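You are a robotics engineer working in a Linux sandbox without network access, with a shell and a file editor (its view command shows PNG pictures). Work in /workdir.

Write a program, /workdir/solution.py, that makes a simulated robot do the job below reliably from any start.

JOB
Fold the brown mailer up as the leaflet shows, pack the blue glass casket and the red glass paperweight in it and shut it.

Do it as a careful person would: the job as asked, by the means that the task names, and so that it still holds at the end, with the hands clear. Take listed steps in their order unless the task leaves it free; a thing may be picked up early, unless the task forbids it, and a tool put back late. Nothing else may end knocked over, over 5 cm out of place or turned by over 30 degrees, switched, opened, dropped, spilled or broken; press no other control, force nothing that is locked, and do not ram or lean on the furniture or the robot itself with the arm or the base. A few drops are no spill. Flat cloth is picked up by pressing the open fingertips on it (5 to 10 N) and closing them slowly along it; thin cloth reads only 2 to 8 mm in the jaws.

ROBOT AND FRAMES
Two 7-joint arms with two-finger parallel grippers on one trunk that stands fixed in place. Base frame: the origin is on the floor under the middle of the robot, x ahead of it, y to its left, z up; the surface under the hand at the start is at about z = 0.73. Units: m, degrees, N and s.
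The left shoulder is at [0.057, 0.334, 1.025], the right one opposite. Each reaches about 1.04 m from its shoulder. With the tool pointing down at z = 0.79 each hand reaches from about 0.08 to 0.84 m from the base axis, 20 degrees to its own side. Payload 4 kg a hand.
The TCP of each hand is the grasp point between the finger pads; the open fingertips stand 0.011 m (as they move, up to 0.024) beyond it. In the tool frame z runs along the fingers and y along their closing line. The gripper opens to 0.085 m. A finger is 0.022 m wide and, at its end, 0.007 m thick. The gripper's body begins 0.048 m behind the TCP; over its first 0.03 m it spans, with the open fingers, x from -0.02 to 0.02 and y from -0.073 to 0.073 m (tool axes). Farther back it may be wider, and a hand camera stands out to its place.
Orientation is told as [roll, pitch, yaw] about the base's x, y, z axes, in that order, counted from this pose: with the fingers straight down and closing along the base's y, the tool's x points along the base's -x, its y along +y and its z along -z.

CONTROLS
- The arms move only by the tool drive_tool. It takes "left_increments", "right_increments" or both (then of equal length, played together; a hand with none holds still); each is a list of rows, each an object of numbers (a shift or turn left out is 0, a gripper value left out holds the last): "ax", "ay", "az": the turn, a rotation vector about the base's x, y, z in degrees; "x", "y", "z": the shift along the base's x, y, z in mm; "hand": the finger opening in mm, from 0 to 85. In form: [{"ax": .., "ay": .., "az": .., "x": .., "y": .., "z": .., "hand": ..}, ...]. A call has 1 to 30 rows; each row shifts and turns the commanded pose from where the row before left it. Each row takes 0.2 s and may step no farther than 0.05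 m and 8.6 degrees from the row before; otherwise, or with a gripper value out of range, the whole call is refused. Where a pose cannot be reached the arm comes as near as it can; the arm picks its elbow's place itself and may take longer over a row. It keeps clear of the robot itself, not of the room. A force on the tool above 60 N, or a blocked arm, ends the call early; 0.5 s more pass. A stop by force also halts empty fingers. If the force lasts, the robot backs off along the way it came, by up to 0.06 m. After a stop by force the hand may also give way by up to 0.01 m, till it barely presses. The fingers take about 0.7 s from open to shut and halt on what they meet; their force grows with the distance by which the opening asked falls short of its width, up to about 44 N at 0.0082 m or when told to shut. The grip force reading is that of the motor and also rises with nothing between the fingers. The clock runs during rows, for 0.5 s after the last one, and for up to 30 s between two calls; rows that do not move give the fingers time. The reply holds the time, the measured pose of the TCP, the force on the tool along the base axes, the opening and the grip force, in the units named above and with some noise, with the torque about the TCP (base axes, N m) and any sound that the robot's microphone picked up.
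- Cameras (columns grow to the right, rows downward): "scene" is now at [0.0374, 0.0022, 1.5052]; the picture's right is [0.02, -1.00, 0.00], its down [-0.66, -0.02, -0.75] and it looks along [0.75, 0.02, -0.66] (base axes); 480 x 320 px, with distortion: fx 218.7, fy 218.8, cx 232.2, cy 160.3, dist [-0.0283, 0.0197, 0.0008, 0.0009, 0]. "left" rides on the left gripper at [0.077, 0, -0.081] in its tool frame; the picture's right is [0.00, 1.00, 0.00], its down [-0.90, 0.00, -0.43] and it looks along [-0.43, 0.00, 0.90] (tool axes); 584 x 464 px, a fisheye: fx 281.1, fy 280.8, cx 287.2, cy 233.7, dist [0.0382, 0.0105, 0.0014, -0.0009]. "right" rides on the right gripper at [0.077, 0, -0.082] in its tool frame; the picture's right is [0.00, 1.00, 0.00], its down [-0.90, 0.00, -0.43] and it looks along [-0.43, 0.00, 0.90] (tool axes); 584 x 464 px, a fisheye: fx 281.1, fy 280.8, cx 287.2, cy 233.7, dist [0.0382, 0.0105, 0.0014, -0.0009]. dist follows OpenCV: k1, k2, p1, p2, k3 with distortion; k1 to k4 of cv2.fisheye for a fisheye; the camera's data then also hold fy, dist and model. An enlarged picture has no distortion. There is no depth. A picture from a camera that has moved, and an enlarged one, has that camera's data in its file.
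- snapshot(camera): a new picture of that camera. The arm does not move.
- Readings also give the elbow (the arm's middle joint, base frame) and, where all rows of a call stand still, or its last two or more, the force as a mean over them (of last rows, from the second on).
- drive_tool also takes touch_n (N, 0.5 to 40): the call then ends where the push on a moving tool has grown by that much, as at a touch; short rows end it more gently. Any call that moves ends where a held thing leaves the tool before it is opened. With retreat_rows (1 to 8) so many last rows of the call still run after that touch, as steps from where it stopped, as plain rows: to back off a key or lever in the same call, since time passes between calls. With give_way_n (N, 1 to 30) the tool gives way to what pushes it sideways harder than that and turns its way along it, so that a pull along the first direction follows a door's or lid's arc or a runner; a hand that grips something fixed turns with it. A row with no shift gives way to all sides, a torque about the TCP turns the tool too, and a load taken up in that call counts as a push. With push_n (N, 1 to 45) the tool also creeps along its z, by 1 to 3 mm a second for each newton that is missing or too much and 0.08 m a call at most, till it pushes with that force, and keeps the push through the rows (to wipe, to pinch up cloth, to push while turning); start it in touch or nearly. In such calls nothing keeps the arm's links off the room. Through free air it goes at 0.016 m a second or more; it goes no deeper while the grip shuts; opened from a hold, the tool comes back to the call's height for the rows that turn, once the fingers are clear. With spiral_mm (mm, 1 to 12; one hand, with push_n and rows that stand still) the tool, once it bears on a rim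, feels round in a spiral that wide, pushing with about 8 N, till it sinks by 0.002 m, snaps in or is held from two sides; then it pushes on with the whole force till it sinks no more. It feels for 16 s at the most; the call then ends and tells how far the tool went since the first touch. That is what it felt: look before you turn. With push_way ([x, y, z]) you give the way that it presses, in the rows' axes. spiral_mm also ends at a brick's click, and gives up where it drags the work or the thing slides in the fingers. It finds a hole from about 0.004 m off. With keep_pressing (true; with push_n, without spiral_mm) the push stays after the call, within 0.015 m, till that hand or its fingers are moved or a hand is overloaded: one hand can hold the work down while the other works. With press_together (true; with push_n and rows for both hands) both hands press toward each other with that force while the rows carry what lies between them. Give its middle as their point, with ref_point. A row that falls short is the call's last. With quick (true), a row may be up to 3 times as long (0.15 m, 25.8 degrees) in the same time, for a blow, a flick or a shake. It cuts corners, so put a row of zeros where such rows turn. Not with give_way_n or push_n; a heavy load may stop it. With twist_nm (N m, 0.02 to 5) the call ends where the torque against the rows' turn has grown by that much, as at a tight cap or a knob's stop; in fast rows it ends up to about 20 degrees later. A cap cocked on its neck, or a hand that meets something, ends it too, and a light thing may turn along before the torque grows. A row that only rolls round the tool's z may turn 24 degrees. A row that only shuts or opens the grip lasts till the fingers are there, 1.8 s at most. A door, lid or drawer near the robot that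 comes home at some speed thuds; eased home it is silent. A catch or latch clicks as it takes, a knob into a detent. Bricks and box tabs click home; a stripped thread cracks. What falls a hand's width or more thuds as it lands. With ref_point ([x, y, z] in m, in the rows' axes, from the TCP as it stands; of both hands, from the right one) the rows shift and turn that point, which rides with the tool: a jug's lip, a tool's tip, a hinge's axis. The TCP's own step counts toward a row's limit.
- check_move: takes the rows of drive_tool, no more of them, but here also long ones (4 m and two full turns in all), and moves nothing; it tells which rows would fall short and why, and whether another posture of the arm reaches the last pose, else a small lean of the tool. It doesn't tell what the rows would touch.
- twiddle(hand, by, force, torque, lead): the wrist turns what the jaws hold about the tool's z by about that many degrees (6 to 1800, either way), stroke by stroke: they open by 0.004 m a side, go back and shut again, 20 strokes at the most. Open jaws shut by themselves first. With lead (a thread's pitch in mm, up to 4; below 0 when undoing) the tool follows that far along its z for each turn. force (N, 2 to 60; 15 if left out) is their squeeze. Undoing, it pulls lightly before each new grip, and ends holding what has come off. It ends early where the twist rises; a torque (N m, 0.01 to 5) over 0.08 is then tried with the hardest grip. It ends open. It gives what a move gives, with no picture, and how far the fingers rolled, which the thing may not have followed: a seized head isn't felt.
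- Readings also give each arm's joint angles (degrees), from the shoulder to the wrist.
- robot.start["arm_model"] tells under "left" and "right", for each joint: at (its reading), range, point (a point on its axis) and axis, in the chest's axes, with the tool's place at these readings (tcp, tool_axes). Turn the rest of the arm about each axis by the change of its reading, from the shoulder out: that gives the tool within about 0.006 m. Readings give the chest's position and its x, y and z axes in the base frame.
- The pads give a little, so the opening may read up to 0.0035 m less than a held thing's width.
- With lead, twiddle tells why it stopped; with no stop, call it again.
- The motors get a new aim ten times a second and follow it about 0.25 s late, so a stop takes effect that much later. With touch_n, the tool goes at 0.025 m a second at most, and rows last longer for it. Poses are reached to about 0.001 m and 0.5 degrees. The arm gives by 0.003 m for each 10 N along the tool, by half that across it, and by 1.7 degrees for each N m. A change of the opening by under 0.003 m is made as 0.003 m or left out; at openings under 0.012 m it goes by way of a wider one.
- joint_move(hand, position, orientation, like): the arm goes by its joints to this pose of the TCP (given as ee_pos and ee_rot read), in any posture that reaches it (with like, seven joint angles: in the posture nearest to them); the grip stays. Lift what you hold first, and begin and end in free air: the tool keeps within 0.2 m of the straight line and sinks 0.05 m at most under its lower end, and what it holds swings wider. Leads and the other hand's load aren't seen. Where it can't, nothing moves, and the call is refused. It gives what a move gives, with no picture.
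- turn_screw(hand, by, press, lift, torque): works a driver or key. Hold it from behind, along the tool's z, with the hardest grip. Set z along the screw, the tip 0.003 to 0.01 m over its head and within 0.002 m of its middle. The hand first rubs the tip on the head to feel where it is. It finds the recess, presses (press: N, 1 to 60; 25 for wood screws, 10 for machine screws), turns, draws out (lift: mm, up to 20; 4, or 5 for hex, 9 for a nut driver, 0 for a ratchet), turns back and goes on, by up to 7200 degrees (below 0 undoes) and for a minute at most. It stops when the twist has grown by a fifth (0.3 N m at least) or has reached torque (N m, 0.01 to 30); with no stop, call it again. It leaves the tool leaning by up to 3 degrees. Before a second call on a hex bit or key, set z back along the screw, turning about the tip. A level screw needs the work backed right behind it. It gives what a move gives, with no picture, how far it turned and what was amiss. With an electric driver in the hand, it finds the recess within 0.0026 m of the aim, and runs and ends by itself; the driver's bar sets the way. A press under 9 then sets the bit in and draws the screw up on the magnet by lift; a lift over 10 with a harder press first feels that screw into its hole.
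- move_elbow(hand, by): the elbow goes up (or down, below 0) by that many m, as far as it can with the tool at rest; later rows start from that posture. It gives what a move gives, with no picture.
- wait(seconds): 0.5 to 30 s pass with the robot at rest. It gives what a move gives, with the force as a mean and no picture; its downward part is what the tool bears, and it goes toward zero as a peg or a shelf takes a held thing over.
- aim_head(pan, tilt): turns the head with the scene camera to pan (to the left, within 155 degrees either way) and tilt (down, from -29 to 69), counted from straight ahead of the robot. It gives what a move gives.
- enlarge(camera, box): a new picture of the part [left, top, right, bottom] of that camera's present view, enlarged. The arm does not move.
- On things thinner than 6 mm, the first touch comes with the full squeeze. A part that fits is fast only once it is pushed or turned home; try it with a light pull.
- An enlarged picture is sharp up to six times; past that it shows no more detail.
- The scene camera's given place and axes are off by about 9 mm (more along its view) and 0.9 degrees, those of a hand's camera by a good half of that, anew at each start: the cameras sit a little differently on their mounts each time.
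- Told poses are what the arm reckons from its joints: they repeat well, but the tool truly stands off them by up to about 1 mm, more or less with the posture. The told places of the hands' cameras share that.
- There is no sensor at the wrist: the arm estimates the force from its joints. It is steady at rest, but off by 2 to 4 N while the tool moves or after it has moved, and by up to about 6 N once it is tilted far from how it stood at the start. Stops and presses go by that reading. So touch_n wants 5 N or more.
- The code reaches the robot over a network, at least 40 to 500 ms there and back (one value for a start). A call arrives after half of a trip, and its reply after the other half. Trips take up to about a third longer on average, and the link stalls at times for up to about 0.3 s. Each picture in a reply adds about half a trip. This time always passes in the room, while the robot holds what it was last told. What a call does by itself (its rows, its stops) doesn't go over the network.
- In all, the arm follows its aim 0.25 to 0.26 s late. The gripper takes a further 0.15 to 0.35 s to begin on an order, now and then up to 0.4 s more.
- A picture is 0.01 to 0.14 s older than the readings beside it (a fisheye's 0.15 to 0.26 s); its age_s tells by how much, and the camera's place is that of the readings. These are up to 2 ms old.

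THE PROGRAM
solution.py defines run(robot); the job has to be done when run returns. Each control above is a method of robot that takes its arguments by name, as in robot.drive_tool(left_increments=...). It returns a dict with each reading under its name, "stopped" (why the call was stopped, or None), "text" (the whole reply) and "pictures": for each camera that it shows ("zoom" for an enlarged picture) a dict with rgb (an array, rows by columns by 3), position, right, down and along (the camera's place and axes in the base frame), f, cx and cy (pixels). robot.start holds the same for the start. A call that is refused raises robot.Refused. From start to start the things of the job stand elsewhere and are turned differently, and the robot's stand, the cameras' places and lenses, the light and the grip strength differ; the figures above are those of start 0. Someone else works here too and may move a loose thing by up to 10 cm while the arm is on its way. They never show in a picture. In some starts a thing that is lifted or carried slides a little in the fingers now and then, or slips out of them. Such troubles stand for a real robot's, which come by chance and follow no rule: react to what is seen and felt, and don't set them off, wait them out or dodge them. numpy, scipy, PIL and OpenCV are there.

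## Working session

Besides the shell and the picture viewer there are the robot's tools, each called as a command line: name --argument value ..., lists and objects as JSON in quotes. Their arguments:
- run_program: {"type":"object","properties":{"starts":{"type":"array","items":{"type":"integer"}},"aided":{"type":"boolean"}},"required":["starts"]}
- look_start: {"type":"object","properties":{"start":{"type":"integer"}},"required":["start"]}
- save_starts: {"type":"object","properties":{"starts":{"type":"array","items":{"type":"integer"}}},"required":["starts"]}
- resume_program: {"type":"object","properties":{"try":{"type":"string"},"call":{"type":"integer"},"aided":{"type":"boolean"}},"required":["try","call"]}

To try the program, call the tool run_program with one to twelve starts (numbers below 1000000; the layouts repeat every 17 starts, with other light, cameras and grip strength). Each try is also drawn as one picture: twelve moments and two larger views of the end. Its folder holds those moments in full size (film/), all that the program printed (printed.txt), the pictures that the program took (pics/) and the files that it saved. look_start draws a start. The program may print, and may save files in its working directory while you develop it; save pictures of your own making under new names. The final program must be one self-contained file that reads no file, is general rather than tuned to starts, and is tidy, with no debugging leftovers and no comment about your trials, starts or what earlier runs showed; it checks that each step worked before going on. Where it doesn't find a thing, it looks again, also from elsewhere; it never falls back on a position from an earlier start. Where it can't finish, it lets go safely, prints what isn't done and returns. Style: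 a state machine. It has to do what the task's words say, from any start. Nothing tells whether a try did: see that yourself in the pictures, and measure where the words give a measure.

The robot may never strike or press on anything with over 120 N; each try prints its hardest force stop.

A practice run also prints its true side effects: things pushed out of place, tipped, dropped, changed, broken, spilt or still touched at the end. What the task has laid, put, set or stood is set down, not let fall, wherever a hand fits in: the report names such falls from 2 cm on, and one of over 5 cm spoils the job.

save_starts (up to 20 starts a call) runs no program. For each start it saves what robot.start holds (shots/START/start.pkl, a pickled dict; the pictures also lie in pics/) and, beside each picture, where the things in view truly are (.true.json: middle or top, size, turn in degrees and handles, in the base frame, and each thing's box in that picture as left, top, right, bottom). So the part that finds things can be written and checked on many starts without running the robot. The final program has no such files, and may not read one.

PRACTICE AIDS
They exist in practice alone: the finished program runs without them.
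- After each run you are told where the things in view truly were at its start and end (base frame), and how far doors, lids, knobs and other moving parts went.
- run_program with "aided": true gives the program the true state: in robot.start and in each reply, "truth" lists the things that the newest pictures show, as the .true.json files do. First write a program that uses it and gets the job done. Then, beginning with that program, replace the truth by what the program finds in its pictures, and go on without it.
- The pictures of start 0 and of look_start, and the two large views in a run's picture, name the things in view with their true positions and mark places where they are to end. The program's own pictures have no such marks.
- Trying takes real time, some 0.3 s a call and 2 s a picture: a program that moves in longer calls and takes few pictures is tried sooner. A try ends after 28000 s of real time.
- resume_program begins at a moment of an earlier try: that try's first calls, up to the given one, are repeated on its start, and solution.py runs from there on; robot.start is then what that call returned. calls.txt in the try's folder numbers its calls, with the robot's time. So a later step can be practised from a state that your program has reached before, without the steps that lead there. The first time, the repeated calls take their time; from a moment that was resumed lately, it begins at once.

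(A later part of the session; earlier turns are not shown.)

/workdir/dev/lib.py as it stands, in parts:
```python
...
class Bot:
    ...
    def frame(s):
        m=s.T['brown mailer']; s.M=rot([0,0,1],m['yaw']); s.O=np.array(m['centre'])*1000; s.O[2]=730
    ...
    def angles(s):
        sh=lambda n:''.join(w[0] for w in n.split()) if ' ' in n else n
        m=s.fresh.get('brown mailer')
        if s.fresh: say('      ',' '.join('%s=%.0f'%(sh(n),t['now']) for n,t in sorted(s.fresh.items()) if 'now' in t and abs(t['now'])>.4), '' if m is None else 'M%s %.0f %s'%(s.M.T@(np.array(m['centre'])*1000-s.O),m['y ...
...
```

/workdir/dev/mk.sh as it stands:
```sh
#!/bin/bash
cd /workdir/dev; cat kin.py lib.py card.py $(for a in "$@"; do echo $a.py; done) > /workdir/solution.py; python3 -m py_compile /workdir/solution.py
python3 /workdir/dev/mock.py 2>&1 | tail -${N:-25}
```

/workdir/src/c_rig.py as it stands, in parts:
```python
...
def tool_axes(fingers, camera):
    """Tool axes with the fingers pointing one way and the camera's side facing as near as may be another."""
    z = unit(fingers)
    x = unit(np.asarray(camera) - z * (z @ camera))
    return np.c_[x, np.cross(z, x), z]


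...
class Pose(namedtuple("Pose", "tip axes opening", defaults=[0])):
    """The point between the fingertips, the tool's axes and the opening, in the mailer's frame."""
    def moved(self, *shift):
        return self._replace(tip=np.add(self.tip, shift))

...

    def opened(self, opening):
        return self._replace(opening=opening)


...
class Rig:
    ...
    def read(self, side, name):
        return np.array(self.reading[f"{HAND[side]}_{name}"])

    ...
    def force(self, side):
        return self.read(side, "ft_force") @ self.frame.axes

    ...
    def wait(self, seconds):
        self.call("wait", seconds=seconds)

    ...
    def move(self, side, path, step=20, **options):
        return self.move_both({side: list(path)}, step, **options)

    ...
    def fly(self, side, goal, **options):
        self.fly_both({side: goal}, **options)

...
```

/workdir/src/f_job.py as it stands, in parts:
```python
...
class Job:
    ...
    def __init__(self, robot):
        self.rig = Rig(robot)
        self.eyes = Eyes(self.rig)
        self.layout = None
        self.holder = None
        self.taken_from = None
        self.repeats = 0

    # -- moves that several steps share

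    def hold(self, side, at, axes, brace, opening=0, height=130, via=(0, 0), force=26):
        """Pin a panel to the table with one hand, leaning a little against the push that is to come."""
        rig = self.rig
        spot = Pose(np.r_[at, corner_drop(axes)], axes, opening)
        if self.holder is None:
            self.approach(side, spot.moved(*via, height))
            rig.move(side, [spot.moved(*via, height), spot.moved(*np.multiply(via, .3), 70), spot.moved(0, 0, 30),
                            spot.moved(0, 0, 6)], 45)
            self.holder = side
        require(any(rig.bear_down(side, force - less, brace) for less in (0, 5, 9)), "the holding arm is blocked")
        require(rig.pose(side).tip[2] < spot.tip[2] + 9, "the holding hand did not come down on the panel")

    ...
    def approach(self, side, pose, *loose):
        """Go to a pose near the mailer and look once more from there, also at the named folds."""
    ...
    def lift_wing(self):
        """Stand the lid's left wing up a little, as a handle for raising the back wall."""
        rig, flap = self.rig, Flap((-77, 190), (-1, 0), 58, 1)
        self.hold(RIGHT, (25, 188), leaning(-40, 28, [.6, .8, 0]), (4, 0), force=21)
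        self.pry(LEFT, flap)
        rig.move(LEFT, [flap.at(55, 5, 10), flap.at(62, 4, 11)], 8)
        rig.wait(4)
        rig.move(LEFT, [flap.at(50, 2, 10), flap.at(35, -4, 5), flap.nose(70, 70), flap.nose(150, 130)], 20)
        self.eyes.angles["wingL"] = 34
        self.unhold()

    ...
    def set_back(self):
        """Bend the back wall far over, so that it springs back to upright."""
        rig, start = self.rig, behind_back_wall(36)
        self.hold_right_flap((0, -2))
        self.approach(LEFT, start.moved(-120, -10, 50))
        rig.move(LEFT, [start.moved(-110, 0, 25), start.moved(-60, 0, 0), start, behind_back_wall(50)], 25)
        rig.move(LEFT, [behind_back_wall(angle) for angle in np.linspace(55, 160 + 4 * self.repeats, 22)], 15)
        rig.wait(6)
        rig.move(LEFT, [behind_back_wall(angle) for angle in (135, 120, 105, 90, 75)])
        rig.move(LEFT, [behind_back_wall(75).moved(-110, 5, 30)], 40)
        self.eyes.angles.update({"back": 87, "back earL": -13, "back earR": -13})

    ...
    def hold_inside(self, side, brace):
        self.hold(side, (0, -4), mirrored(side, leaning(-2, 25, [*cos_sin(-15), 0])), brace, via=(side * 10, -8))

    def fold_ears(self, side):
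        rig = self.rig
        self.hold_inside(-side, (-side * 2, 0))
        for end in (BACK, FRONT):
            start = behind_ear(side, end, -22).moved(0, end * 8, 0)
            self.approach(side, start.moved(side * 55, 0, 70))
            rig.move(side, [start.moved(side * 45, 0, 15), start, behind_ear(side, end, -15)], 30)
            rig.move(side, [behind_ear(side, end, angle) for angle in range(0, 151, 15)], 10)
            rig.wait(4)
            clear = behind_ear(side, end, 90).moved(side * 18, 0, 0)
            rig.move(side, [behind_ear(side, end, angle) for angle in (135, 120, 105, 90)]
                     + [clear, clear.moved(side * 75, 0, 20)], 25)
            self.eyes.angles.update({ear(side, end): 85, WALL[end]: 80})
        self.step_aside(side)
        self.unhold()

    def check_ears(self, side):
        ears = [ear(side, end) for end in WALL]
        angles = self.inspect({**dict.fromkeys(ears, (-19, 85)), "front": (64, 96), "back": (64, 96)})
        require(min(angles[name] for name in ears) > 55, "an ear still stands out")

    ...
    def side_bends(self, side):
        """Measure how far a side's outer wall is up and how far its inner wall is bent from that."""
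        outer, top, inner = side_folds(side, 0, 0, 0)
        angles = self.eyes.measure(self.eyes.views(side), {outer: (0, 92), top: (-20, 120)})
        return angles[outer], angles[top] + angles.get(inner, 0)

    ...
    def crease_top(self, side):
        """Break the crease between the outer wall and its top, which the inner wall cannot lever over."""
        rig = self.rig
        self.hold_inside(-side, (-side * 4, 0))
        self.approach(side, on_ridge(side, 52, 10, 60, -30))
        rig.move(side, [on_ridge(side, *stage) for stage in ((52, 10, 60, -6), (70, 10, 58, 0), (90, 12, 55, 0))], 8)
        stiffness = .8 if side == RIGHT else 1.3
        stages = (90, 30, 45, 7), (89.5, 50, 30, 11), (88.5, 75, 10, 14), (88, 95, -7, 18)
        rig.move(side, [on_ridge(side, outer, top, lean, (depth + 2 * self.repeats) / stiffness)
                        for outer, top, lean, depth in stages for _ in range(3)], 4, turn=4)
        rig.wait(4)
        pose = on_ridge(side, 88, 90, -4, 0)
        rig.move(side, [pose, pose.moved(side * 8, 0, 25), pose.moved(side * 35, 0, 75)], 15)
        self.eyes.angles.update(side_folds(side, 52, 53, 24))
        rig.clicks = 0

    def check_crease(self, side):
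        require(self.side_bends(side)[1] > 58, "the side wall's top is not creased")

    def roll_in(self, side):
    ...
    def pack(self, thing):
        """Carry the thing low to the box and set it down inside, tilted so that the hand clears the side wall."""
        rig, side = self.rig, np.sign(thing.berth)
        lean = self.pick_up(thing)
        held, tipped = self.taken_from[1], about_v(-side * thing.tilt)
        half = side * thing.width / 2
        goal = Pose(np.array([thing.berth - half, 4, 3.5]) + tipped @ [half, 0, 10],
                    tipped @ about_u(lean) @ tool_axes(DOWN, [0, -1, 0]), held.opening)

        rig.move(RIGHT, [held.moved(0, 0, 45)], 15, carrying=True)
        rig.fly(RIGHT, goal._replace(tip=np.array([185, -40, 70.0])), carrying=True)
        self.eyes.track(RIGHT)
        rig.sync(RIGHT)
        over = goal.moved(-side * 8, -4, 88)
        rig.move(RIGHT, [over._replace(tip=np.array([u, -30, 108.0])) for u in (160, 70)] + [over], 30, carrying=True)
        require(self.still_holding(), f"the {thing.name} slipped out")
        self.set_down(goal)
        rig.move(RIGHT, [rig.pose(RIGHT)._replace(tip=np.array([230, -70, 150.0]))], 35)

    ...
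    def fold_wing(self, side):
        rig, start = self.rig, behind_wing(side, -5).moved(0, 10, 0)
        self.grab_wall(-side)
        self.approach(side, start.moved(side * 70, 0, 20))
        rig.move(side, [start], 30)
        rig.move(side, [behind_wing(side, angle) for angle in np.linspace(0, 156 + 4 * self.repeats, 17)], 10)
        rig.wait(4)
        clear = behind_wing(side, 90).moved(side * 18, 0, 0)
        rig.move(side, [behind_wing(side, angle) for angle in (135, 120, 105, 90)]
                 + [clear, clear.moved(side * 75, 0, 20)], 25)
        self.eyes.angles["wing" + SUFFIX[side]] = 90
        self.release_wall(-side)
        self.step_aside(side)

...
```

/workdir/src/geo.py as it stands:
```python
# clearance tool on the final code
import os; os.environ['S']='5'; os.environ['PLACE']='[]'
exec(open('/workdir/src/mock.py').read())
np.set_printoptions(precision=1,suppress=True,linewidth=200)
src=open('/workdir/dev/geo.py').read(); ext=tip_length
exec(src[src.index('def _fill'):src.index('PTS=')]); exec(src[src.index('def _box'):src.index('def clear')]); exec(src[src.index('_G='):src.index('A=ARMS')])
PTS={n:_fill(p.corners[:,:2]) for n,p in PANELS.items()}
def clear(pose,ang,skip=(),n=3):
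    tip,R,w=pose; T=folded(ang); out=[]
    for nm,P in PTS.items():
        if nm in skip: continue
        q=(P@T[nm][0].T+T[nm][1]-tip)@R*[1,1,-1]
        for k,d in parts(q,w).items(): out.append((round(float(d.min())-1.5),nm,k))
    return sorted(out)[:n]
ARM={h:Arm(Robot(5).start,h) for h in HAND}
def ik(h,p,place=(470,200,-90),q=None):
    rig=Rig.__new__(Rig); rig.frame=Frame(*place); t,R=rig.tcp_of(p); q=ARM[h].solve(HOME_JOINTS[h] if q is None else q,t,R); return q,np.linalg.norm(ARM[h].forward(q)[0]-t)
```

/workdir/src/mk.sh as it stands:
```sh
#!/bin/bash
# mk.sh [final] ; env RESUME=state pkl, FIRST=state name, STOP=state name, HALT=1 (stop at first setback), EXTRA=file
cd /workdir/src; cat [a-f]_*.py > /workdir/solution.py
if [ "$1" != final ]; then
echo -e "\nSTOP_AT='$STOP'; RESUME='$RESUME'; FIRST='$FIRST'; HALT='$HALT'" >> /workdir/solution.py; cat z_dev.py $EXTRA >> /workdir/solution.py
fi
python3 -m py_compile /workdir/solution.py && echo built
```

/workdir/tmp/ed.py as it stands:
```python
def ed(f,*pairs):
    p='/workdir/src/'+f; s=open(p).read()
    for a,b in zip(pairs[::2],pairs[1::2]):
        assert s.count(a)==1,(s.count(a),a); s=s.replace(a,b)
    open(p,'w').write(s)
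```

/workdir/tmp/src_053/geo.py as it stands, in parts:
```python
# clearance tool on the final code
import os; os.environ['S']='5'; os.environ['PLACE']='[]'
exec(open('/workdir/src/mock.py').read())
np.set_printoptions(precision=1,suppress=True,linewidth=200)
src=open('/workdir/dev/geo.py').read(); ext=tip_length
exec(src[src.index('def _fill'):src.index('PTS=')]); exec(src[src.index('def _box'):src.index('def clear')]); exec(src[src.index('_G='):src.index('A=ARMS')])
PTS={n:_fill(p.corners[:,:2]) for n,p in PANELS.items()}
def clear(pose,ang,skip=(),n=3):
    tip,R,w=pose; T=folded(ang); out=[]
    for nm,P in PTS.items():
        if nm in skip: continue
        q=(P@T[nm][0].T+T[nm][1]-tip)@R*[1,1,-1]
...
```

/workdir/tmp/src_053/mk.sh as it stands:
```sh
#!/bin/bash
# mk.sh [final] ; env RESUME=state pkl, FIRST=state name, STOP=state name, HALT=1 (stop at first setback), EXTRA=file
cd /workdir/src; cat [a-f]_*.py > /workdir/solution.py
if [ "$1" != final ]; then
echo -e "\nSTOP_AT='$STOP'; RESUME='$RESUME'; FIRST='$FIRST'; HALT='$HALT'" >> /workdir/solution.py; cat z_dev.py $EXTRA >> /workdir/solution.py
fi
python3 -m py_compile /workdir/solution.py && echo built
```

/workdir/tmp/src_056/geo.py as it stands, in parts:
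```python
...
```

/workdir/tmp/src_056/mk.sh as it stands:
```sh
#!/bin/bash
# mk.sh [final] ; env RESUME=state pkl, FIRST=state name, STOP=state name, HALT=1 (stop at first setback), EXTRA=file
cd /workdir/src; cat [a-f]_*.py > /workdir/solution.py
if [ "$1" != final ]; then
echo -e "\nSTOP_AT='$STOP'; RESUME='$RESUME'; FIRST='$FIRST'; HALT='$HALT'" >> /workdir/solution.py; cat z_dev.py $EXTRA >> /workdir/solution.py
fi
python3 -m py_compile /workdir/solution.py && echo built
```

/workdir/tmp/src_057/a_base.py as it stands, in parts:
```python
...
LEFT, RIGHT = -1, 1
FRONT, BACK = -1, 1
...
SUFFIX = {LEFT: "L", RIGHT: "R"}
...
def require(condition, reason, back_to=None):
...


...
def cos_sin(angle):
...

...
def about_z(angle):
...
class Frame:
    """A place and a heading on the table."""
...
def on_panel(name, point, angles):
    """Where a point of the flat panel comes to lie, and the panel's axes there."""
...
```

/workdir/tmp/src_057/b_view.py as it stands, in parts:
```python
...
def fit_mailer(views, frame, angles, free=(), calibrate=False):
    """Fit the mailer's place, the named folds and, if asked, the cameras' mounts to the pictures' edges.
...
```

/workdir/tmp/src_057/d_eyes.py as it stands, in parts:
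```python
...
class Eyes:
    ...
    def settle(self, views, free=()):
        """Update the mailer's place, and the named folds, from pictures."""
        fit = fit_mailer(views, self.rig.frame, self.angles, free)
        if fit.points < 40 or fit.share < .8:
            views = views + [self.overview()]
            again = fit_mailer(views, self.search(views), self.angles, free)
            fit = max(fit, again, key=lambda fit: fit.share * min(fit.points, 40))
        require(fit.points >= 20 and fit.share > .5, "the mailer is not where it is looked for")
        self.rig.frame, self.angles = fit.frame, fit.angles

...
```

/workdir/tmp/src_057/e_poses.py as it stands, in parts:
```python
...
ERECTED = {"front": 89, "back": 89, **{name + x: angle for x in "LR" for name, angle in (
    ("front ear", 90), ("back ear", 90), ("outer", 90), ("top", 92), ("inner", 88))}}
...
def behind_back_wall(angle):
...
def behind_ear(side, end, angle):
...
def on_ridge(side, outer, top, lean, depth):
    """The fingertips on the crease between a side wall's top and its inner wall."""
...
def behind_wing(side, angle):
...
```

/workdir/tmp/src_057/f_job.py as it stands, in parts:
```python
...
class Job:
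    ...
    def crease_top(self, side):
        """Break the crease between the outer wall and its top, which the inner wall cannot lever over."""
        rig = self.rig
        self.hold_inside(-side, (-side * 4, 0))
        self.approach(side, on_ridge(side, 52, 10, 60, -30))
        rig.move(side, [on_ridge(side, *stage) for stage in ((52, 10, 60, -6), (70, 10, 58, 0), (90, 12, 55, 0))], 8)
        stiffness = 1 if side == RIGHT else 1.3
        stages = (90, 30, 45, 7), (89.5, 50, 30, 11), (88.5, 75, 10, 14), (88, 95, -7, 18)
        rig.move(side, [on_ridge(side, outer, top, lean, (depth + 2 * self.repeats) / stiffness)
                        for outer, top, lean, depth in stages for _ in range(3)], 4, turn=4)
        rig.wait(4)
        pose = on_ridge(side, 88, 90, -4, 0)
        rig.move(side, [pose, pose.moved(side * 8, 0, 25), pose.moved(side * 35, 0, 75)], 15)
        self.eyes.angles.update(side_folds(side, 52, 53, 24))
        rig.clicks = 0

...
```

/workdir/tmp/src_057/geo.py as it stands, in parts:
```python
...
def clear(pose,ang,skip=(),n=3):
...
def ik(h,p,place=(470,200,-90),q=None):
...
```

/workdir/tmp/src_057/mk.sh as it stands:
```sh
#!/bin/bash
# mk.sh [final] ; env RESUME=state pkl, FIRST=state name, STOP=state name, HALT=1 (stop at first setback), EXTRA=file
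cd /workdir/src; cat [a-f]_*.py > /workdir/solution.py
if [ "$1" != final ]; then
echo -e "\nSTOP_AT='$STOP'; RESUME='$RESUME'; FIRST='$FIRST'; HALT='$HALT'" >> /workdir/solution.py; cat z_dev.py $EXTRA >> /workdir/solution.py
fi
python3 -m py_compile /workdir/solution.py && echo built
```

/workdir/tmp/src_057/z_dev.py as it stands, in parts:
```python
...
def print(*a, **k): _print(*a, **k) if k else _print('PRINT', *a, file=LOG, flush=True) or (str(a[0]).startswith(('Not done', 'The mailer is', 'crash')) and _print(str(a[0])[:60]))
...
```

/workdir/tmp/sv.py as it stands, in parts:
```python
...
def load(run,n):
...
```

```bash
cd /workdir; cat > tmp/t1.py <<'E'
exec(open('/workdir/src/geo.py').read())
ang={'back':44,'wingL':31,'front':46}
start=behind_back_wall(36)
print(start.tip)
def turn(p,a): return p._replace(axes=about_z(a)@p.axes)
for place in ((545,213,-87.5),(555,230,-84),(450,205,-88),(490,270,-90)):
  print(place)
  for nm,p in (('old0',start.moved(-120,-10,50)),('old1',start.moved(-110,0,25)),('old2',start.moved(-60,0,0)),('st',start),('n0',turn(start,22).moved(-120,-10,50)),('n1',turn(start,14).moved(-110,0,25)),('n2',turn(start,4).moved(-60,0,0)),('out',behind_back_wall(75).moved(-110,5,30)),('nout',turn(behind_back_wall(75),10).moved(-110,5,30))):
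    q,e=ik(LEFT,p,place); print('  ',nm,q.round(),round(e,1),clear(p,ang if 'out' not in nm else {'back':86,'wingL':31,'front':46,'back earL':-12},n=2) if place[0]==545 else '')
E
python3 tmp/t1.py
```

```text
[-65.3 116.1  29.8]
(545, 213, -87.5)
   old0 [-31.  94. -28.   4. -25. 115. 117.] 24.8 [(53, 'wingL', 'fing'), (63, 'back earL', 'fing')]
   old1 [-28. 100. -28.   4. -27. 115. 115.] 49.9 [(46, 'back earL', 'fing'), (55, 'wingL', 'fing')]
   old2 [-31.  94. -40.  19. -13. 105. 119.] 0.4 [(8, 'back earL', 'fing'), (29, 'back earL', 'link')]
   st [-30.  90. -41.  33. -13.  93. 119.] 0.0 [(-5, 'wingL', 'body'), (-4, 'back earL', 'link')]
   n0 [-51.  78. -40.  60. -20.  74. 119.] 0.3 [(55, 'wingL', 'fing'), (61, 'back earL', 'fing')]
   n1 [-44.  84. -40.  44. -17.  86. 119.] 0.1 [(44, 'back earL', 'fing'), (55, 'wingL', 'fing')]
   n2 [-35.  90. -40.  31. -14.  96. 119.] 0.0 [(8, 'back earL', 'fing'), (27, 'back earL', 'link')]
   out [-31.  88. -29.  16. -19. 115. 123.] 4.3 [(50, 'back earL', 'fing'), (65, 'wingL', 'fing')]
   nout [-41.  81. -38.  40. -13.  96. 120.] 0.1 [(49, 'back earL', 'fing'), (64, 'wingL', 'fing')]
(555, 230, -84)
   old0 [-36.  92. -37.  11. -16. 114. 117.] 0.2 
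   old1 [-31.  98. -27.   4. -27. 115. 116.] 27.3 
   old2 [-34.  93. -40.  21. -14. 103. 119.] 0.3 
   st [-33.  90. -41.  34. -14.  92. 118.] 0.0 
   n0 [-54.  77. -40.  61. -21.  73. 119.] 0.3 
   n1 [-47.  84. -40.  45. -17.  85. 119.] 0.1 
   n2 [-38.  90. -40.  32. -14.  94. 119.] 0.0 
   out [-35.  88. -37.  19. -12. 113. 121.] 0.2 
   nout [-44.  80. -37.  42. -14.  94. 120.] 0.0 
(450, 205, -88)
   old0 [-47.  78. -37.  54. -13.  94. 127.] 0.0 
   old1 [-46.  81. -38.  52. -12.  93. 127.] 0.0 
   old2 [-44.  82. -39.  58. -12.  84. 127.] 0.0 
   st [-41.  81. -40.  66. -14.  76. 126.] 0.0 
   n0 [-60.  71. -37.  81. -23.  67. 128.] 0.0 
   n1 [-54.  76. -38.  70. -18.  75. 127.] 0.0 
   n2 [-46.  81. -39.  64. -13.  79. 127.] 0.0 
   out [-45.  75. -37.  57.  -9.  94. 129.] 0.0 
   nout [-51.  72. -37.  68. -14.  83. 128.] 0.3 
(490, 270, -90)
   old0 [-36.  94. -29.   4. -21. 115. 122.] 56.2 
   old1 [-34.  98. -29.   4. -22. 115. 122.] 52.2 
   old2 [-37.  92. -38.  26. -11. 107. 125.] 0.1 
   st [-37.  87. -40.  41. -11.  95. 124.] 0.2 
   n0 [-55.  77. -37.  57. -19.  83. 123.] 0.0 
   n1 [-49.  84. -38.  43. -15.  93. 123.] 0.1 
   n2 [-41.  89. -38.  35. -12.  99. 125.] 0.0 
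   out [-37.  87. -30.  20. -13. 115. 129.] 17.5 
   nout [-46.  81. -36.  40. -11. 102. 125.] 0.1 
```

```bash
cd /workdir; python3 - <<'E'
exec(open('tmp/ed.py').read())
ed('c_rig.py','''    def opened(self, opening):''','''    def swung(self, angle):
        return self._replace(axes=about_z(angle) @ self.axes)

    def opened(self, opening):''')
ed('f_job.py',
'''        self.approach(LEFT, start.moved(-120, -10, 50))
        rig.move(LEFT, [start.moved(-110, 0, 25), start.moved(-60, 0, 0), start, behind_back_wall(50)], 25)
''','''        self.approach(LEFT, start.swung(20).moved(-120, -10, 50))
        rig.move(LEFT, [start.swung(14).moved(-110, 0, 25), start.swung(4).moved(-60, 0, 0), start,
                        behind_back_wall(50)], 25)
''',
'[behind_back_wall(75).moved(-110, 5, 30)]','[behind_back_wall(75).swung(10).moved(-110, 5, 30)]',
'moved(0, end * 8, 0)','moved(0, end * 16, 0)',
'stiffness = .8 if side == RIGHT else 1.3','stiffness = 1 if side == RIGHT else 1.3',
'min(angles[name] for name in ears) > 55,','min(angles[name] for name in ears) > 78 - 9 * self.repeats,')
E
grep -h "/-\?1[67][0-9] " runs/059_start{10,14,28,25}/log.txt | grep -v SEE | cut -c1-200 | head -50;  S=4 PLACE="[(545,213,-87),(555,230,-84),(490,270,-90),(445,205,-90),(450,230,-84)]" python3 src/mock.py 2>&1 | cut -c1-150
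```

```text
  flatten_wing:1335 425 l[-162 10 136] F[2 2 -2] w44 e0 q-22/-60/67/172 
  flatten_wing:1337 430 l[-107 42 133] F[-2 3 0] w3 e1 q-43/-57/42/169 wL=34
  roll_in:1478 1034 l[-175 14 192] F[2 2 -2] w0 e1 q-13/-162/-26/162 | 89.6 93.1 86.3 tab u80.9 z0.7 g32 w0.0
  pack:1602 1149 r[-26 -1 111] F[-1 1 -1] w55 e1 q65/-68/66/-175 
  set_down:1572 1153 r[-33 3 20] F[-1 1 -2] w55 e1 q59/-76/59/-170 
  set_down:1577 1155 r[-34 3 17] F[-2 -1 1] w60 e1 q59/-76/58/-170 
  set_down:1578 1158 r[-9 -11 113] F[0 0 1] w60 e1 q65/-68/65/-172 
  flatten_wing:1335 378 l[-162 10 136] F[4 0 -6] w44 e1 q-28/-52/63/164 
  flatten_wing:1335 380 ELBOW l[-162 10 136] F[3 -1 -5] w44 e1 q-8/-63/80/175 
  flatten_wing:1337 384 l[-107 45 134] F[6 1 -4] w3 e1 q-26/-65/61/175 
  roll_in:1478 910 l[-174 14 192] F[2 -2 -2] w0 e1 q-19/-164/-25/168 | 89.6 93.7 85.7 tab u80.9 z0.6 g19 w0.0
  pack:1598 1003 ELBOW r[186 -40 73] F[-2 2 0] w54 e1 q-17/-4/21/162 
  pack:1605 1017 r[230 -70 151] F[-1 2 2] w60 e1 q-30/0/32/161 
  flatten_wing:1335 368 l[-161 11 136] F[0 1 1] w44 e1 q-31/-51/59/164 
  flatten_wing:1335 370 ELBOW l[-162 11 136] F[0 -2 2] w44 e1 q-14/-62/74/174 
  flatten_wing:1337 375 l[-106 44 134] F[-1 -2 2] w3 e0 q-38/-62/47/174 
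  roll_in:1478 975 l[-173 14 192] F[1 -1 0] w0 e1 q-6/-166/-26/167 | 89.6 93.7 85.7 tab u80.9 z0.6 g20 w0.0
  pack:1602 1083 r[-27 0 110] F[0 -2 -1] w54 e1 q76/-77/74/-175 
  set_down:1572 1088 r[-35 3 19] F[1 -1 0] w54 e1 q70/-84/67/-171 
  set_down:1577 1090 r[-35 4 17] F[1 -2 1] w60 e1 q69/-84/66/-171 
  set_down:1578 1092 r[-10 -10 112] F[0 -1 0] w60 e1 q76/-76/73/-172 
  flatten_wing:1335 372 l[-161 10 135] F[-2 -1 1] w44 e1 q-24/-63/65/171 
  flatten_wing:1337 376 l[-107 47 134] F[0 -1 1] w3 e0 q-28/-70/60/174 
(545, 213, -87)
start 4
  UNREACH left [641. 406. 841.] [-27.  88. -16.   9. -30. 115.  20.] fold_ears:1380 approach:1120
  UNREACH left [641. 401. 814.] [-27.  89. -18.  11. -27. 115.  22.] fold_ears:1381
  UNREACH left [640. 353. 878.] [-25.  93. -23.   4. -39. 115.  15.] fold_wing:1643 approach:1120
  UNREACH left [641. 329. 872.] [-26.  89. -30.  17. -30. 115.  20.] fold_wing:1644
The mailer is folded, packed and shut.
  ok 407 calls 140 pics 922 s
(555, 230, -84)
start 4
  UNREACH right [738. 215. 885.] [ 35.  84.  11.   4. -20.  80. -68.] hold:1099 approach:1120
  UNREACH right [738. 215. 885.] [ 34.  84.  15.   4. -25.  80. -69.] lift_wing:1264 hold:1100
  UNREACH left [641. 428. 841.] [-30.  87. -16.  10. -30. 115.  20.] fold_ears:1380 approach:1120
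  UNREACH left [641. 423. 814.] [-30.  89. -18.  11. -28. 115.  22.] fold_ears:1381
  UNREACH right [650. 102. 769.] [ 16.  96.  14.   4. -70.  95.   1.] fold_ears:1382
  UNREACH right [687.  76. 834.] [ 13.  91.  -4.   4. -51.  96.  -4.] square_walls:1403
  UNREACH right [678. 125. 836.] [ 16.  93.  15.   4. -70.  94.  -9.] square_walls:1404
  UNREACH right [682. 125. 834.] [ 16.  95.  17.   4. -72.  94. -12.] square_walls:1406
  UNREACH left [639. 375. 884.] [-27.  89. -22.   6. -36. 115.  18.] fold_wing:1643 approach:1120
  UNREACH left [651. 346. 872.] [-23.  98. -24.   4. -40. 115.  11.] fold_wing:1644
The mailer is folded, packed and shut.
  ok 407 calls 140 pics 924 s
(490, 270, -90)
start 4
  UNREACH left [596. 458. 841.] [-33.  85. -22.  16. -20. 115.  28.] fold_ears:1380 approach:1120
  UNREACH left [596. 453. 814.] [-33.  87. -23.  18. -17. 115.  29.] fold_ears:1381
  UNREACH left [416. 390. 937.] [-30.   7. -21. 124.   3.  34. 175.] grab_wall:1155 approach:1120
  UNREACH left [432. 384. 899.] [-45.  20. -39. 121.  11.  34. 176.] release_wall:1162 step_aside:1114
The mailer is folded, packed and shut.
  ok 399 calls 140 pics 922 s
(445, 205, -90)
start 4
  UNREACH left [444. 386. 866.] [-64.  68. -12. 113. -62.  79. 173.] flatten_wing:1339 approach:1120
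  UNREACH left [452. 375. 866.] [-63.  68. -12. 113. -63.  78. 173.] flatten_wing:1341
  UNREACH left [479. 333. 864.] [-57.  69. -15. 114. -68.  74. 175.] flatten_wing:1342
  UNREACH left [450. 376. 944.] [  -3.    6.    1.  127. -172.  -25.  177.] roll_in:1482
The mailer is folded, packed and shut.
  ok 404 calls 140 pics 924 s
(450, 230, -84)
start 4
  UNREACH left [456. 361. 860.] [-75.  79. -32. 111. -51.  63. 172.] raise_back:1289
  UNREACH left [430. 409. 866.] [-69.  68. -10. 116. -63.  78. 176.] flatten_wing:1339 approach:1120
  UNREACH left [439. 400. 866.] [-67.  68. -11. 116. -64.  78. 177.] flatten_wing:1341
  UNREACH left [470. 361. 864.] [-62.  69. -14. 117. -70.  74. 178.] flatten_wing:1342
  UNREACH left [437. 400. 944.] [   2.    5.   10.  128. -171.  -25.  173.] roll_in:1482
  UNREACH left [380. 342. 936.] [ -9.   1.  -8. 131.   3.  33. 171.] grab_wall:1155 approach:1120
  UNREACH left [396. 341. 899.] [-36.  13. -34. 128.   6.  31. 172.] release_wall:1162 step_aside:1114
The mailer is folded, packed and shut.
  ok 403 calls 140 pics 922 s
```

```bash
cd /workdir; cat > tmp/t1.py <<'E'
exec(open('/workdir/src/geo.py').read())
ang={'back':87,'wingL':32,'front':46,'back earL':-12}
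def wp(back, wing, out, opening, dip):
    tip, panel = on_panel("wingL", [-77 - out, 188, 1.5], {"back": back, "wingL": wing})
    c,s=cos_sin(dip)
    return Pose(tip, tool_axes(panel@[c,-s,0], panel[:, 1]), opening)
for place in ((445,205,-90),(450,230,-84),(545,213,-87)):
  print(place)
  for dip in (0,12,24):
    o=[]
    for a in ((87,32,100,44),(87,32,35,0),(87,-10,35,0),(96,24,33,0),(50,30,33,0),(0,34,33,0)):
      p=wp(*a,dip); q,e=ik(LEFT,p,place,[-50,60,-10,100,-50,70,150]); o.append('%s %.0f'%(q[[3,5,6]].round(),e))
    print('  ',dip,*o)
E
python3 tmp/t1.py
```

```text
(445, 205, -90)
   0 [113.  75. 171.] 0 [116.  68. 175.] 0 [ 64. 105. 139.] 0 [108.  75. 176.] 0 [100.  69. 120.] 0 [62. 85. 50.] 0
   12 [117.  68. 166.] 0 [120.  62. 170.] 0 [ 69.  99. 139.] 0 [114.  67. 174.] 0 [ 94.  70. 107.] 0 [ 39. 101.  38.] 0
   24 [119.  62. 159.] 0 [122.  56. 161.] 0 [ 74.  92. 139.] 0 [119.  59. 170.] 0 [86. 74. 95.] 0 [  4. 115.   8.] 108
(450, 230, -84)
   0 [116.  74. 174.] 0 [119.  68. 179.] 0 [ 68. 103. 142.] 0 [111.  74. 179.] 0 [104.  68. 123.] 0 [66. 83. 52.] 0
   12 [120.  68. 169.] 0 [123.  61. 173.] 0 [ 73.  97. 141.] 0 [117.  66. 177.] 0 [ 97.  69. 109.] 0 [44. 98. 41.] 0
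   24 [123.  62. 162.] 0 [125.  55. 164.] 0 [ 78.  90. 140.] 0 [122.  59. 173.] 0 [89. 73. 97.] 0 [  4. 115.  17.] 50
(545, 213, -87)
   0 [104.  73. 164.] 0 [105.  67. 167.] 0 [ 38. 112. 124.] 0 [ 97.  75. 168.] 0 [ 85.  69. 109.] 0 [29. 93. 31.] 0
   12 [107.  67. 159.] 0 [108.  61. 161.] 0 [ 45. 106. 126.] 0 [103.  66. 165.] 0 [76. 73. 95.] 0 [  4. 115. -28.] 258
   24 [109.  60. 150.] 0 [109.  55. 151.] 0 [ 51.  99. 127.] 0 [107.  59. 160.] 0 [66. 79. 83.] 0 [   4.  115. -357.] 171
```

```bash
cd /workdir; cat tmp/sv.py; python3 tmp/sv.py 059_start16 38 40
```

```text
# show views: run n [n...]  -> tmp/m.png with model overlay
import pickle,sys,glob
for f in('a_base','b_view','c_rig','d_eyes'): exec(open('/workdir/src/%s.py'%f).read())
np.set_printoptions(precision=1,suppress=True,linewidth=200)
def load(run,n):
    d=sorted(glob.glob('/workdir/runs/%s*'%run),key=len)[0]; S=pickle.load(open('%s/v%03d.pkl'%(d,n),'rb'))
    S['V']=[]
    for c,p in S['views']:
        p={**p,'rgb':cv2.imdecode(p['rgb'],1)}; v=View(c,p,S['mounts'],S.setdefault('casts',dict(left=(-.2,-.23),right=(-.16,-.27),scene=(-.17,-.23)) if "start5" in d else dict(left=(-.12,-.24),right=(-.12,-.23),scene=(-.16,-.22)))); v.raw=p; S['V'].append(v)
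    return S
def draw(v,frame=None,angles=None,W=584,H=464):
    im=np.ascontiguousarray(v.raw['rgb'][...,::-1])
    if frame is not None:
        for p in v.project(rim_at(frame,angles)): 
            if 0<=p[0]<im.shape[1] and 0<=p[1]<im.shape[0]: im[int(p[1]+.5)%im.shape[0],int(p[0]+.5)%im.shape[1]]=(255,255,0)
    k=min(W/im.shape[1],H/im.shape[0]); im=cv2.resize(im,None,fx=k,fy=k,interpolation=cv2.INTER_AREA if k<1 else cv2.INTER_LINEAR); o=np.zeros((H,W,3),np.uint8); o[:im.shape[0],:im.shape[1]]=im[:H,:W]; return o
def sheet(ims,cols=3):
    cols=min(cols,len(ims)); ims=ims+[ims[0]*0]*(-len(ims)%cols); cv2.imwrite('/workdir/tmp/m.png',np.vstack([np.hstack(ims[i:i+cols]) for i in range(0,len(ims),cols)]))
if __name__=='__main__':
    ims=[]
    for a in sys.argv[2:]:
        n,_,k=a.rstrip('o').partition('.'); S=load(sys.argv[1],int(n))
        for v in (S['V'] if not k else [S['V'][int(k)]]): ims.append(draw(v,Frame(*S['place']) if a.endswith('o') else None,S['angles']))
    sheet(ims,2 if len(ims)==4 else 3)
```

View /workdir/tmp/m.png

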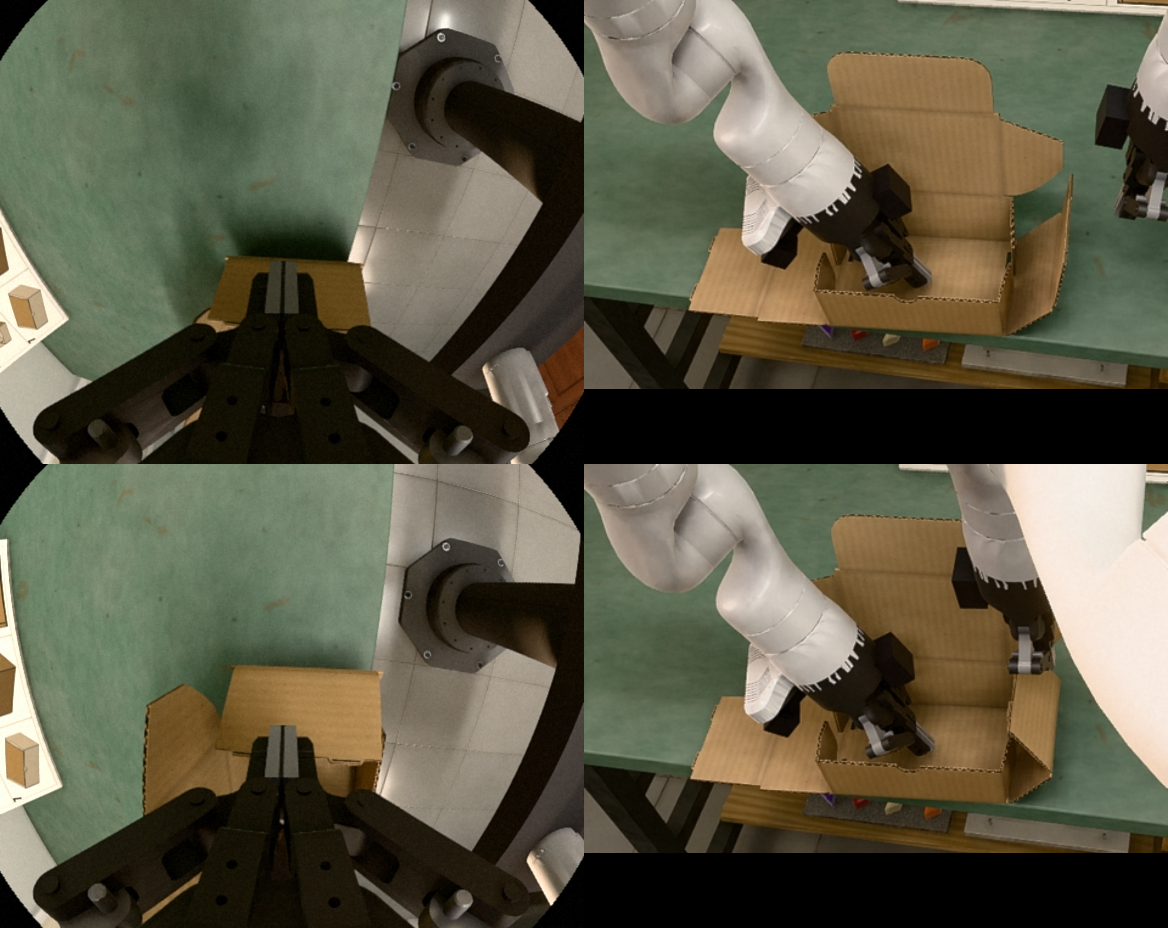

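```bash
cd /workdir; nproc; cat > tmp/refit.py <<'E'
import sys,glob,os
sys.argv=sys.argv[:]
exec(open('/workdir/tmp/sv.py').read().split("if __name__")[0])
from multiprocessing import Pool
cv2.setNumThreads(1)
def one(f):
    run=f.split('/')[-2]; n=int(f[-7:-4]); S=load(run,n)
    if S['tag']=='thing' or S['angles'].get('back',0)<30: return None
    fr=Frame(*S['place']); out=[]
    for free in (tuple(S['free']), tuple(dict.fromkeys((*S['free'],'back')))):
        r=fit_mailer(S['V'],fr,S['angles'],free); out.append(np.r_[r.frame.place-S['tplace'],r.share,r.angles['back']-S['tang'].get('back',0)])
    return run,n,S['tag'].split(':')[0],np.array(out)
fs=sorted(f for a in sys.argv[1:] for f in glob.glob('/workdir/runs/%s*/v*.pkl'%a))
with Pool(os.cpu_count()) as p: R=[r for r in p.map(one,fs,8) if r]
E=np.array([r[3] for r in R])
for k in (0,1): print(k,'p50',np.percentile(abs(E[:,k]),50,0).round(2),'p95',np.percentile(abs(E[:,k]),95,0).round(2),'max',abs(E[:,k]).max(0).round(1),'qmean',E[:,k,3].mean().round(3))
for r in R:
    if abs(r[3][:,:2]).max()>4.5: print(r[0],r[1],r[2],*r[3])
E
time python3 tmp/refit.py 059
```

```text
2
0 p50 [0.9 0.9 0.4 0.9 0.6] p95 [3.2 2.5 1.5 1.  5.4] max [17.1  4.2  2.1  1.  25. ] qmean 0.874
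1 p50 [0.8 0.9 0.4 1.  0.6] p95 [2.4 2.4 1.4 1.  1.4] max [ 7.6  4.1  2.   1.  31.6] qmean 0.931
059_start10 54 pack [-6.6 -2.8  1.3  0.7 -0.5] [-6.8 -2.7  1.3  0.8 -1.7]
059_start10 69 grab_wall [-0.2 -0.9  1.7  0.6 -0.2] [-4.8 -3.9  1.6  0.8 -2.1]
059_start16 38 check_side_up [ 5.6  0.6 -0.3  0.8  2.7] [ 0.9  0.6 -0.3  1.   1.1]
059_start16 39 crease_top [ 5.3  0.5 -0.4  0.8  2.7] [ 0.8  0.5 -0.3  1.   1. ]
059_start16 40 check_crease [ 7.   1.6 -0.6  0.6  4.2] [ 1.3  1.1 -0.   0.9  1.4]
059_start16 41 hold [ 9.6  2.9 -0.7  0.6  4.2] [-0.1  2.  -0.7  0.8  0.7]
059_start16 42 crease_top [12.1  2.9 -1.   0.6  4.2] [ 0.6  2.  -0.6  0.8  0.9]
059_start16 43 check_crease [16.3  4.2 -1.5  0.7  5.8] [1.  0.7 0.2 0.9 1.2]
059_start16 44 hold [17.1  3.7 -1.8  0.5  5.9] [ 0.1  2.6 -0.4  0.8  0.8]
059_start16 45 crease_top [13.   3.1 -1.4  0.6  5.9] [ 0.7  2.6 -0.6  0.8  1.2]
059_start16 46 check_crease [ 7.6  0.2 -0.8  0.4 24.6] [ 7.6  0.2 -0.8  0.4 24.6]
059_start30 37 check_crease [ 9.8 -0.1  0.2  0.5  4.4] [-1.9 -1.5  1.   0.9  0.9]
059_start30 38 roll_in [ 9.7 -0.2 -0.1  0.6  4.4] [-1.8 -1.   0.4  1.   0.8]
real	0m35.820s
user	1m9.400s
sys	0m1.010s
```

```bash
cd /workdir; python3 - <<'E'
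exec(open('tmp/ed.py').read())
ed('d_eyes.py','''        """Update the mailer's place, and the named folds, from pictures."""
''','''        """Update the mailer's place, the named folds and the lean of a free-standing back wall from pictures."""
        if self.angles.get("back", 0) > 30 and self.angles.get("outerR", 0) < 88 and "back" not in free:
            free = (*free, "back")
''')
ed('f_job.py',
'''        self.taken_from = None
        self.repeats = 0
''','''        self.taken_from = None
        self.ridge_gave = False
        self.repeats = 0
''',
'''        rig = self.rig
        self.hold_inside(-side, (-side * 4, 0))
        self.approach(side, on_ridge(side, 52, 10, 60, -30))
''','''        rig, self.ridge_gave = self.rig, False
        self.hold_inside(-side, (-side * 4, 0))
        self.approach(side, on_ridge(side, 52, 10, 60, -30))
''',
'''        rig.wait(4)
        pose = on_ridge(side, 88, 90, -4, 0)
''','''        rig.wait(4)
        pose = on_ridge(side, 88, 90, -4, 0)
        self.ridge_gave = rig.force(side)[2] > 12 and abs(rig.pose(side).tip[2] - pose.tip[2]) < 6
''',
'''        require(self.side_bends(side)[1] > 58, "the side wall's top is not creased")
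''','''        require(self.side_bends(side)[1] > 58 or self.ridge_gave, "the side wall's top is not creased")
''',
'''            self.approach(side, start.moved(side * 55, 0, 70))
            rig.move(side, [start.moved(side * 45, 0, 15), start, behind_ear(side, end, -15)], 30)
''','''            outside = start.swung(-side * 16 if end == BACK else 0)
            self.approach(side, outside.moved(side * 55, 0, 70))
            rig.move(side, [outside.moved(side * 45, 0, 15), start, behind_ear(side, end, -15)], 30)
''',
'self.approach(side, start.moved(side * 70, 0, 20))','self.approach(side, start.swung(-side * 16).moved(side * 70, 0, 20))',
'rig.fly(RIGHT, goal._replace(tip','rig.fly(RIGHT, goal.swung(-25)._replace(tip')
E
cat > tmp/t1.py <<'E'
exec(open('/workdir/src/geo.py').read())
print(on_ridge(1, 88, 90, -4, 0).tip)
for side in (1,-1):
  X=SUFFIX[side]
  for back in (86,77):
    ang={'back':back,'front':86,'back ear'+X:-13,'front ear'+X:-13}
    start=behind_ear(side,BACK,-22).moved(0,16,0); o=start.swung(-side*16); a=o.moved(side*45,0,15)
    for t in (0,.3,.5,.7,1):
        p=start.swung(-side*16*(1-t)).moved(side*45*(1-t),0,15*(1-t)); print(side,back,t,clear(p,ang,n=2))
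  break
ang={**ERECTED,'tuck':55}; start=behind_wing(1,-5).moved(0,10,0)
for t in (0,.3,.5,.7,1):
    p=start.swung(-16*(1-t)).moved(70*(1-t),0,20*(1-t)); print(t,clear(p,ang,n=2), clear(start.moved(70*(1-t),0,20*(1-t)),ang,n=1))
E
python3 tmp/t1.py; S=4 PLACE="[(545,213,-87),(490,270,-90)]" python3 src/mock.py 2>&1 | cut -c1-150;  S=10,11,14 python3 src/mock.py 2>&1 | cut -c1-150
```

```text
[85.3 -0.  71.2]
1 86 0 [(24, 'back earR', 'fing'), (46, 'outerR', 'fing')]
1 86 0.3 [(17, 'back earR', 'fing'), (42, 'back earR', 'link')]
1 86 0.5 [(16, 'back earR', 'fing'), (35, 'back earR', 'link')]
1 86 0.7 [(16, 'back earR', 'fing'), (28, 'back earR', 'link')]
1 86 1 [(20, 'back earR', 'fing'), (21, 'back earR', 'link')]
1 77 0 [(20, 'back earR', 'fing'), (46, 'outerR', 'fing')]
1 77 0.3 [(10, 'back earR', 'fing'), (39, 'wingR', 'link')]
1 77 0.5 [(9, 'back earR', 'fing'), (33, 'wingR', 'link')]
1 77 0.7 [(10, 'back earR', 'fing'), (26, 'back earR', 'link')]
1 77 1 [(14, 'back earR', 'fing'), (16, 'back earR', 'link')]
0 [(47, 'wingR', 'fing'), (81, 'wingR', 'link')] [(50, 'wingR', 'fing')]
0.3 [(28, 'wingR', 'fing'), (61, 'wingR', 'link')] [(30, 'wingR', 'fing')]
0.5 [(18, 'wingR', 'fing'), (48, 'wingR', 'link')] [(19, 'wingR', 'fing')]
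0.7 [(12, 'wingR', 'fing'), (35, 'wingR', 'link')] [(12, 'wingR', 'fing')]
1 [(13, 'wingR', 'fing'), (20, 'wingR', 'link')] [(13, 'wingR', 'fing')]
(545, 213, -87)
start 4
The mailer is folded, packed and shut.
  ok 408 calls 140 pics 922 s
(490, 270, -90)
start 4
  UNREACH left [416. 390. 937.] [-30.   7. -21. 124.   3.  34. 175.] grab_wall:1158 approach:1123
  UNREACH left [432. 384. 899.] [-45.  20. -39. 121.  11.  34. 176.] release_wall:1165 step_aside:1117
The mailer is folded, packed and shut.
  ok 401 calls 140 pics 922 s
start 10
  UNREACH left [453. 330. 860.] [-71.  79. -31. 112. -53.  63. 174.] raise_back:1292
  UNREACH left [440. 383. 861.] [-61.  65.  -9. 113. -62.  78. 172.] flatten_wing:1342 approach:1123
  UNREACH left [438. 370. 866.] [-63.  68. -10. 118. -65.  78. 179.] flatten_wing:1344
  UNREACH left [467. 330. 864.] [-58.  69. -13. 119. -71.  74. 180.] flatten_wing:1345
The mailer is folded, packed and shut.
  ok 414 calls 143 pics 946 s
start 11
  UNREACH left [439. 390. 866.] [-66.  68. -11. 115. -63.  78. 176.] flatten_wing:1342 approach:1123
  UNREACH left [448. 380. 866.] [-64.  68. -12. 115. -65.  77. 176.] flatten_wing:1344
  UNREACH left [477. 340. 864.] [-59.  69. -15. 116. -70.  74. 177.] flatten_wing:1345
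  UNREACH left [446. 381. 944.] [   3.    5.    8.  127. -171.  -26.  173.] roll_in:1487
The mailer is folded, packed and shut.
  ok 411 calls 143 pics 940 s
start 14
  UNREACH left [445. 311. 864.] [-64.  71. -22. 119. -63.  66. 175.] raise_back:1292
  UNREACH left [435. 311. 862.] [-65.  73. -21. 119. -61.  67. 180.] raise_back:1294
  UNREACH left [421. 365. 856.] [-55.  63.  -2. 115. -61.  81. 174.] flatten_wing:1342 approach:1123
  UNREACH left [408. 350. 866.] [-61.  68.  -4. 124. -66.  80. 187.] flatten_wing:1344
  UNREACH left [437. 310. 864.] [-55.  69.  -8. 125. -73.  77. 188.] flatten_wing:1345
  UNREACH left [398. 312. 835.] [-31.  29.  -2. 143. -92.  34. 109.] roll_in:1471
  UNREACH left [401. 252. 802.] [ -14.   33.   -5.  143. -132.   32.  134.] roll_in:1475
  UNREACH left [398. 265. 798.] [  36.   29.   25.  143. -162.   14.  142.] roll_in:1478 drop_tabs:1498
  UNREACH left [398. 265. 795.] [  36.   30.   25.  143. -162.   15.  142.] roll_in:1478 drop_tabs:1502
  UNREACH left [398. 265. 780.] [  36.   33.   25.  143. -162.   19.  141.] roll_in:1478 drop_tabs:1506
  UNREACH left [398. 265. 789.] [  36.   31.   25.  143. -162.   17.  142.] roll_in:1482
  UNREACH left [399. 265. 786.] [  36.   32.   25.  143. -162.   18.  142.] roll_in:1484
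  UNREACH left [387. 262. 853.] [  50.   17.   34.  143. -158.   -3.  136.] roll_in:1486 seat_tabs:1513
The mailer is folded, packed and shut.
  ok 425 calls 151 pics 959 s
```

```bash
cd /workdir; src/mk.sh
```

```text
built
```

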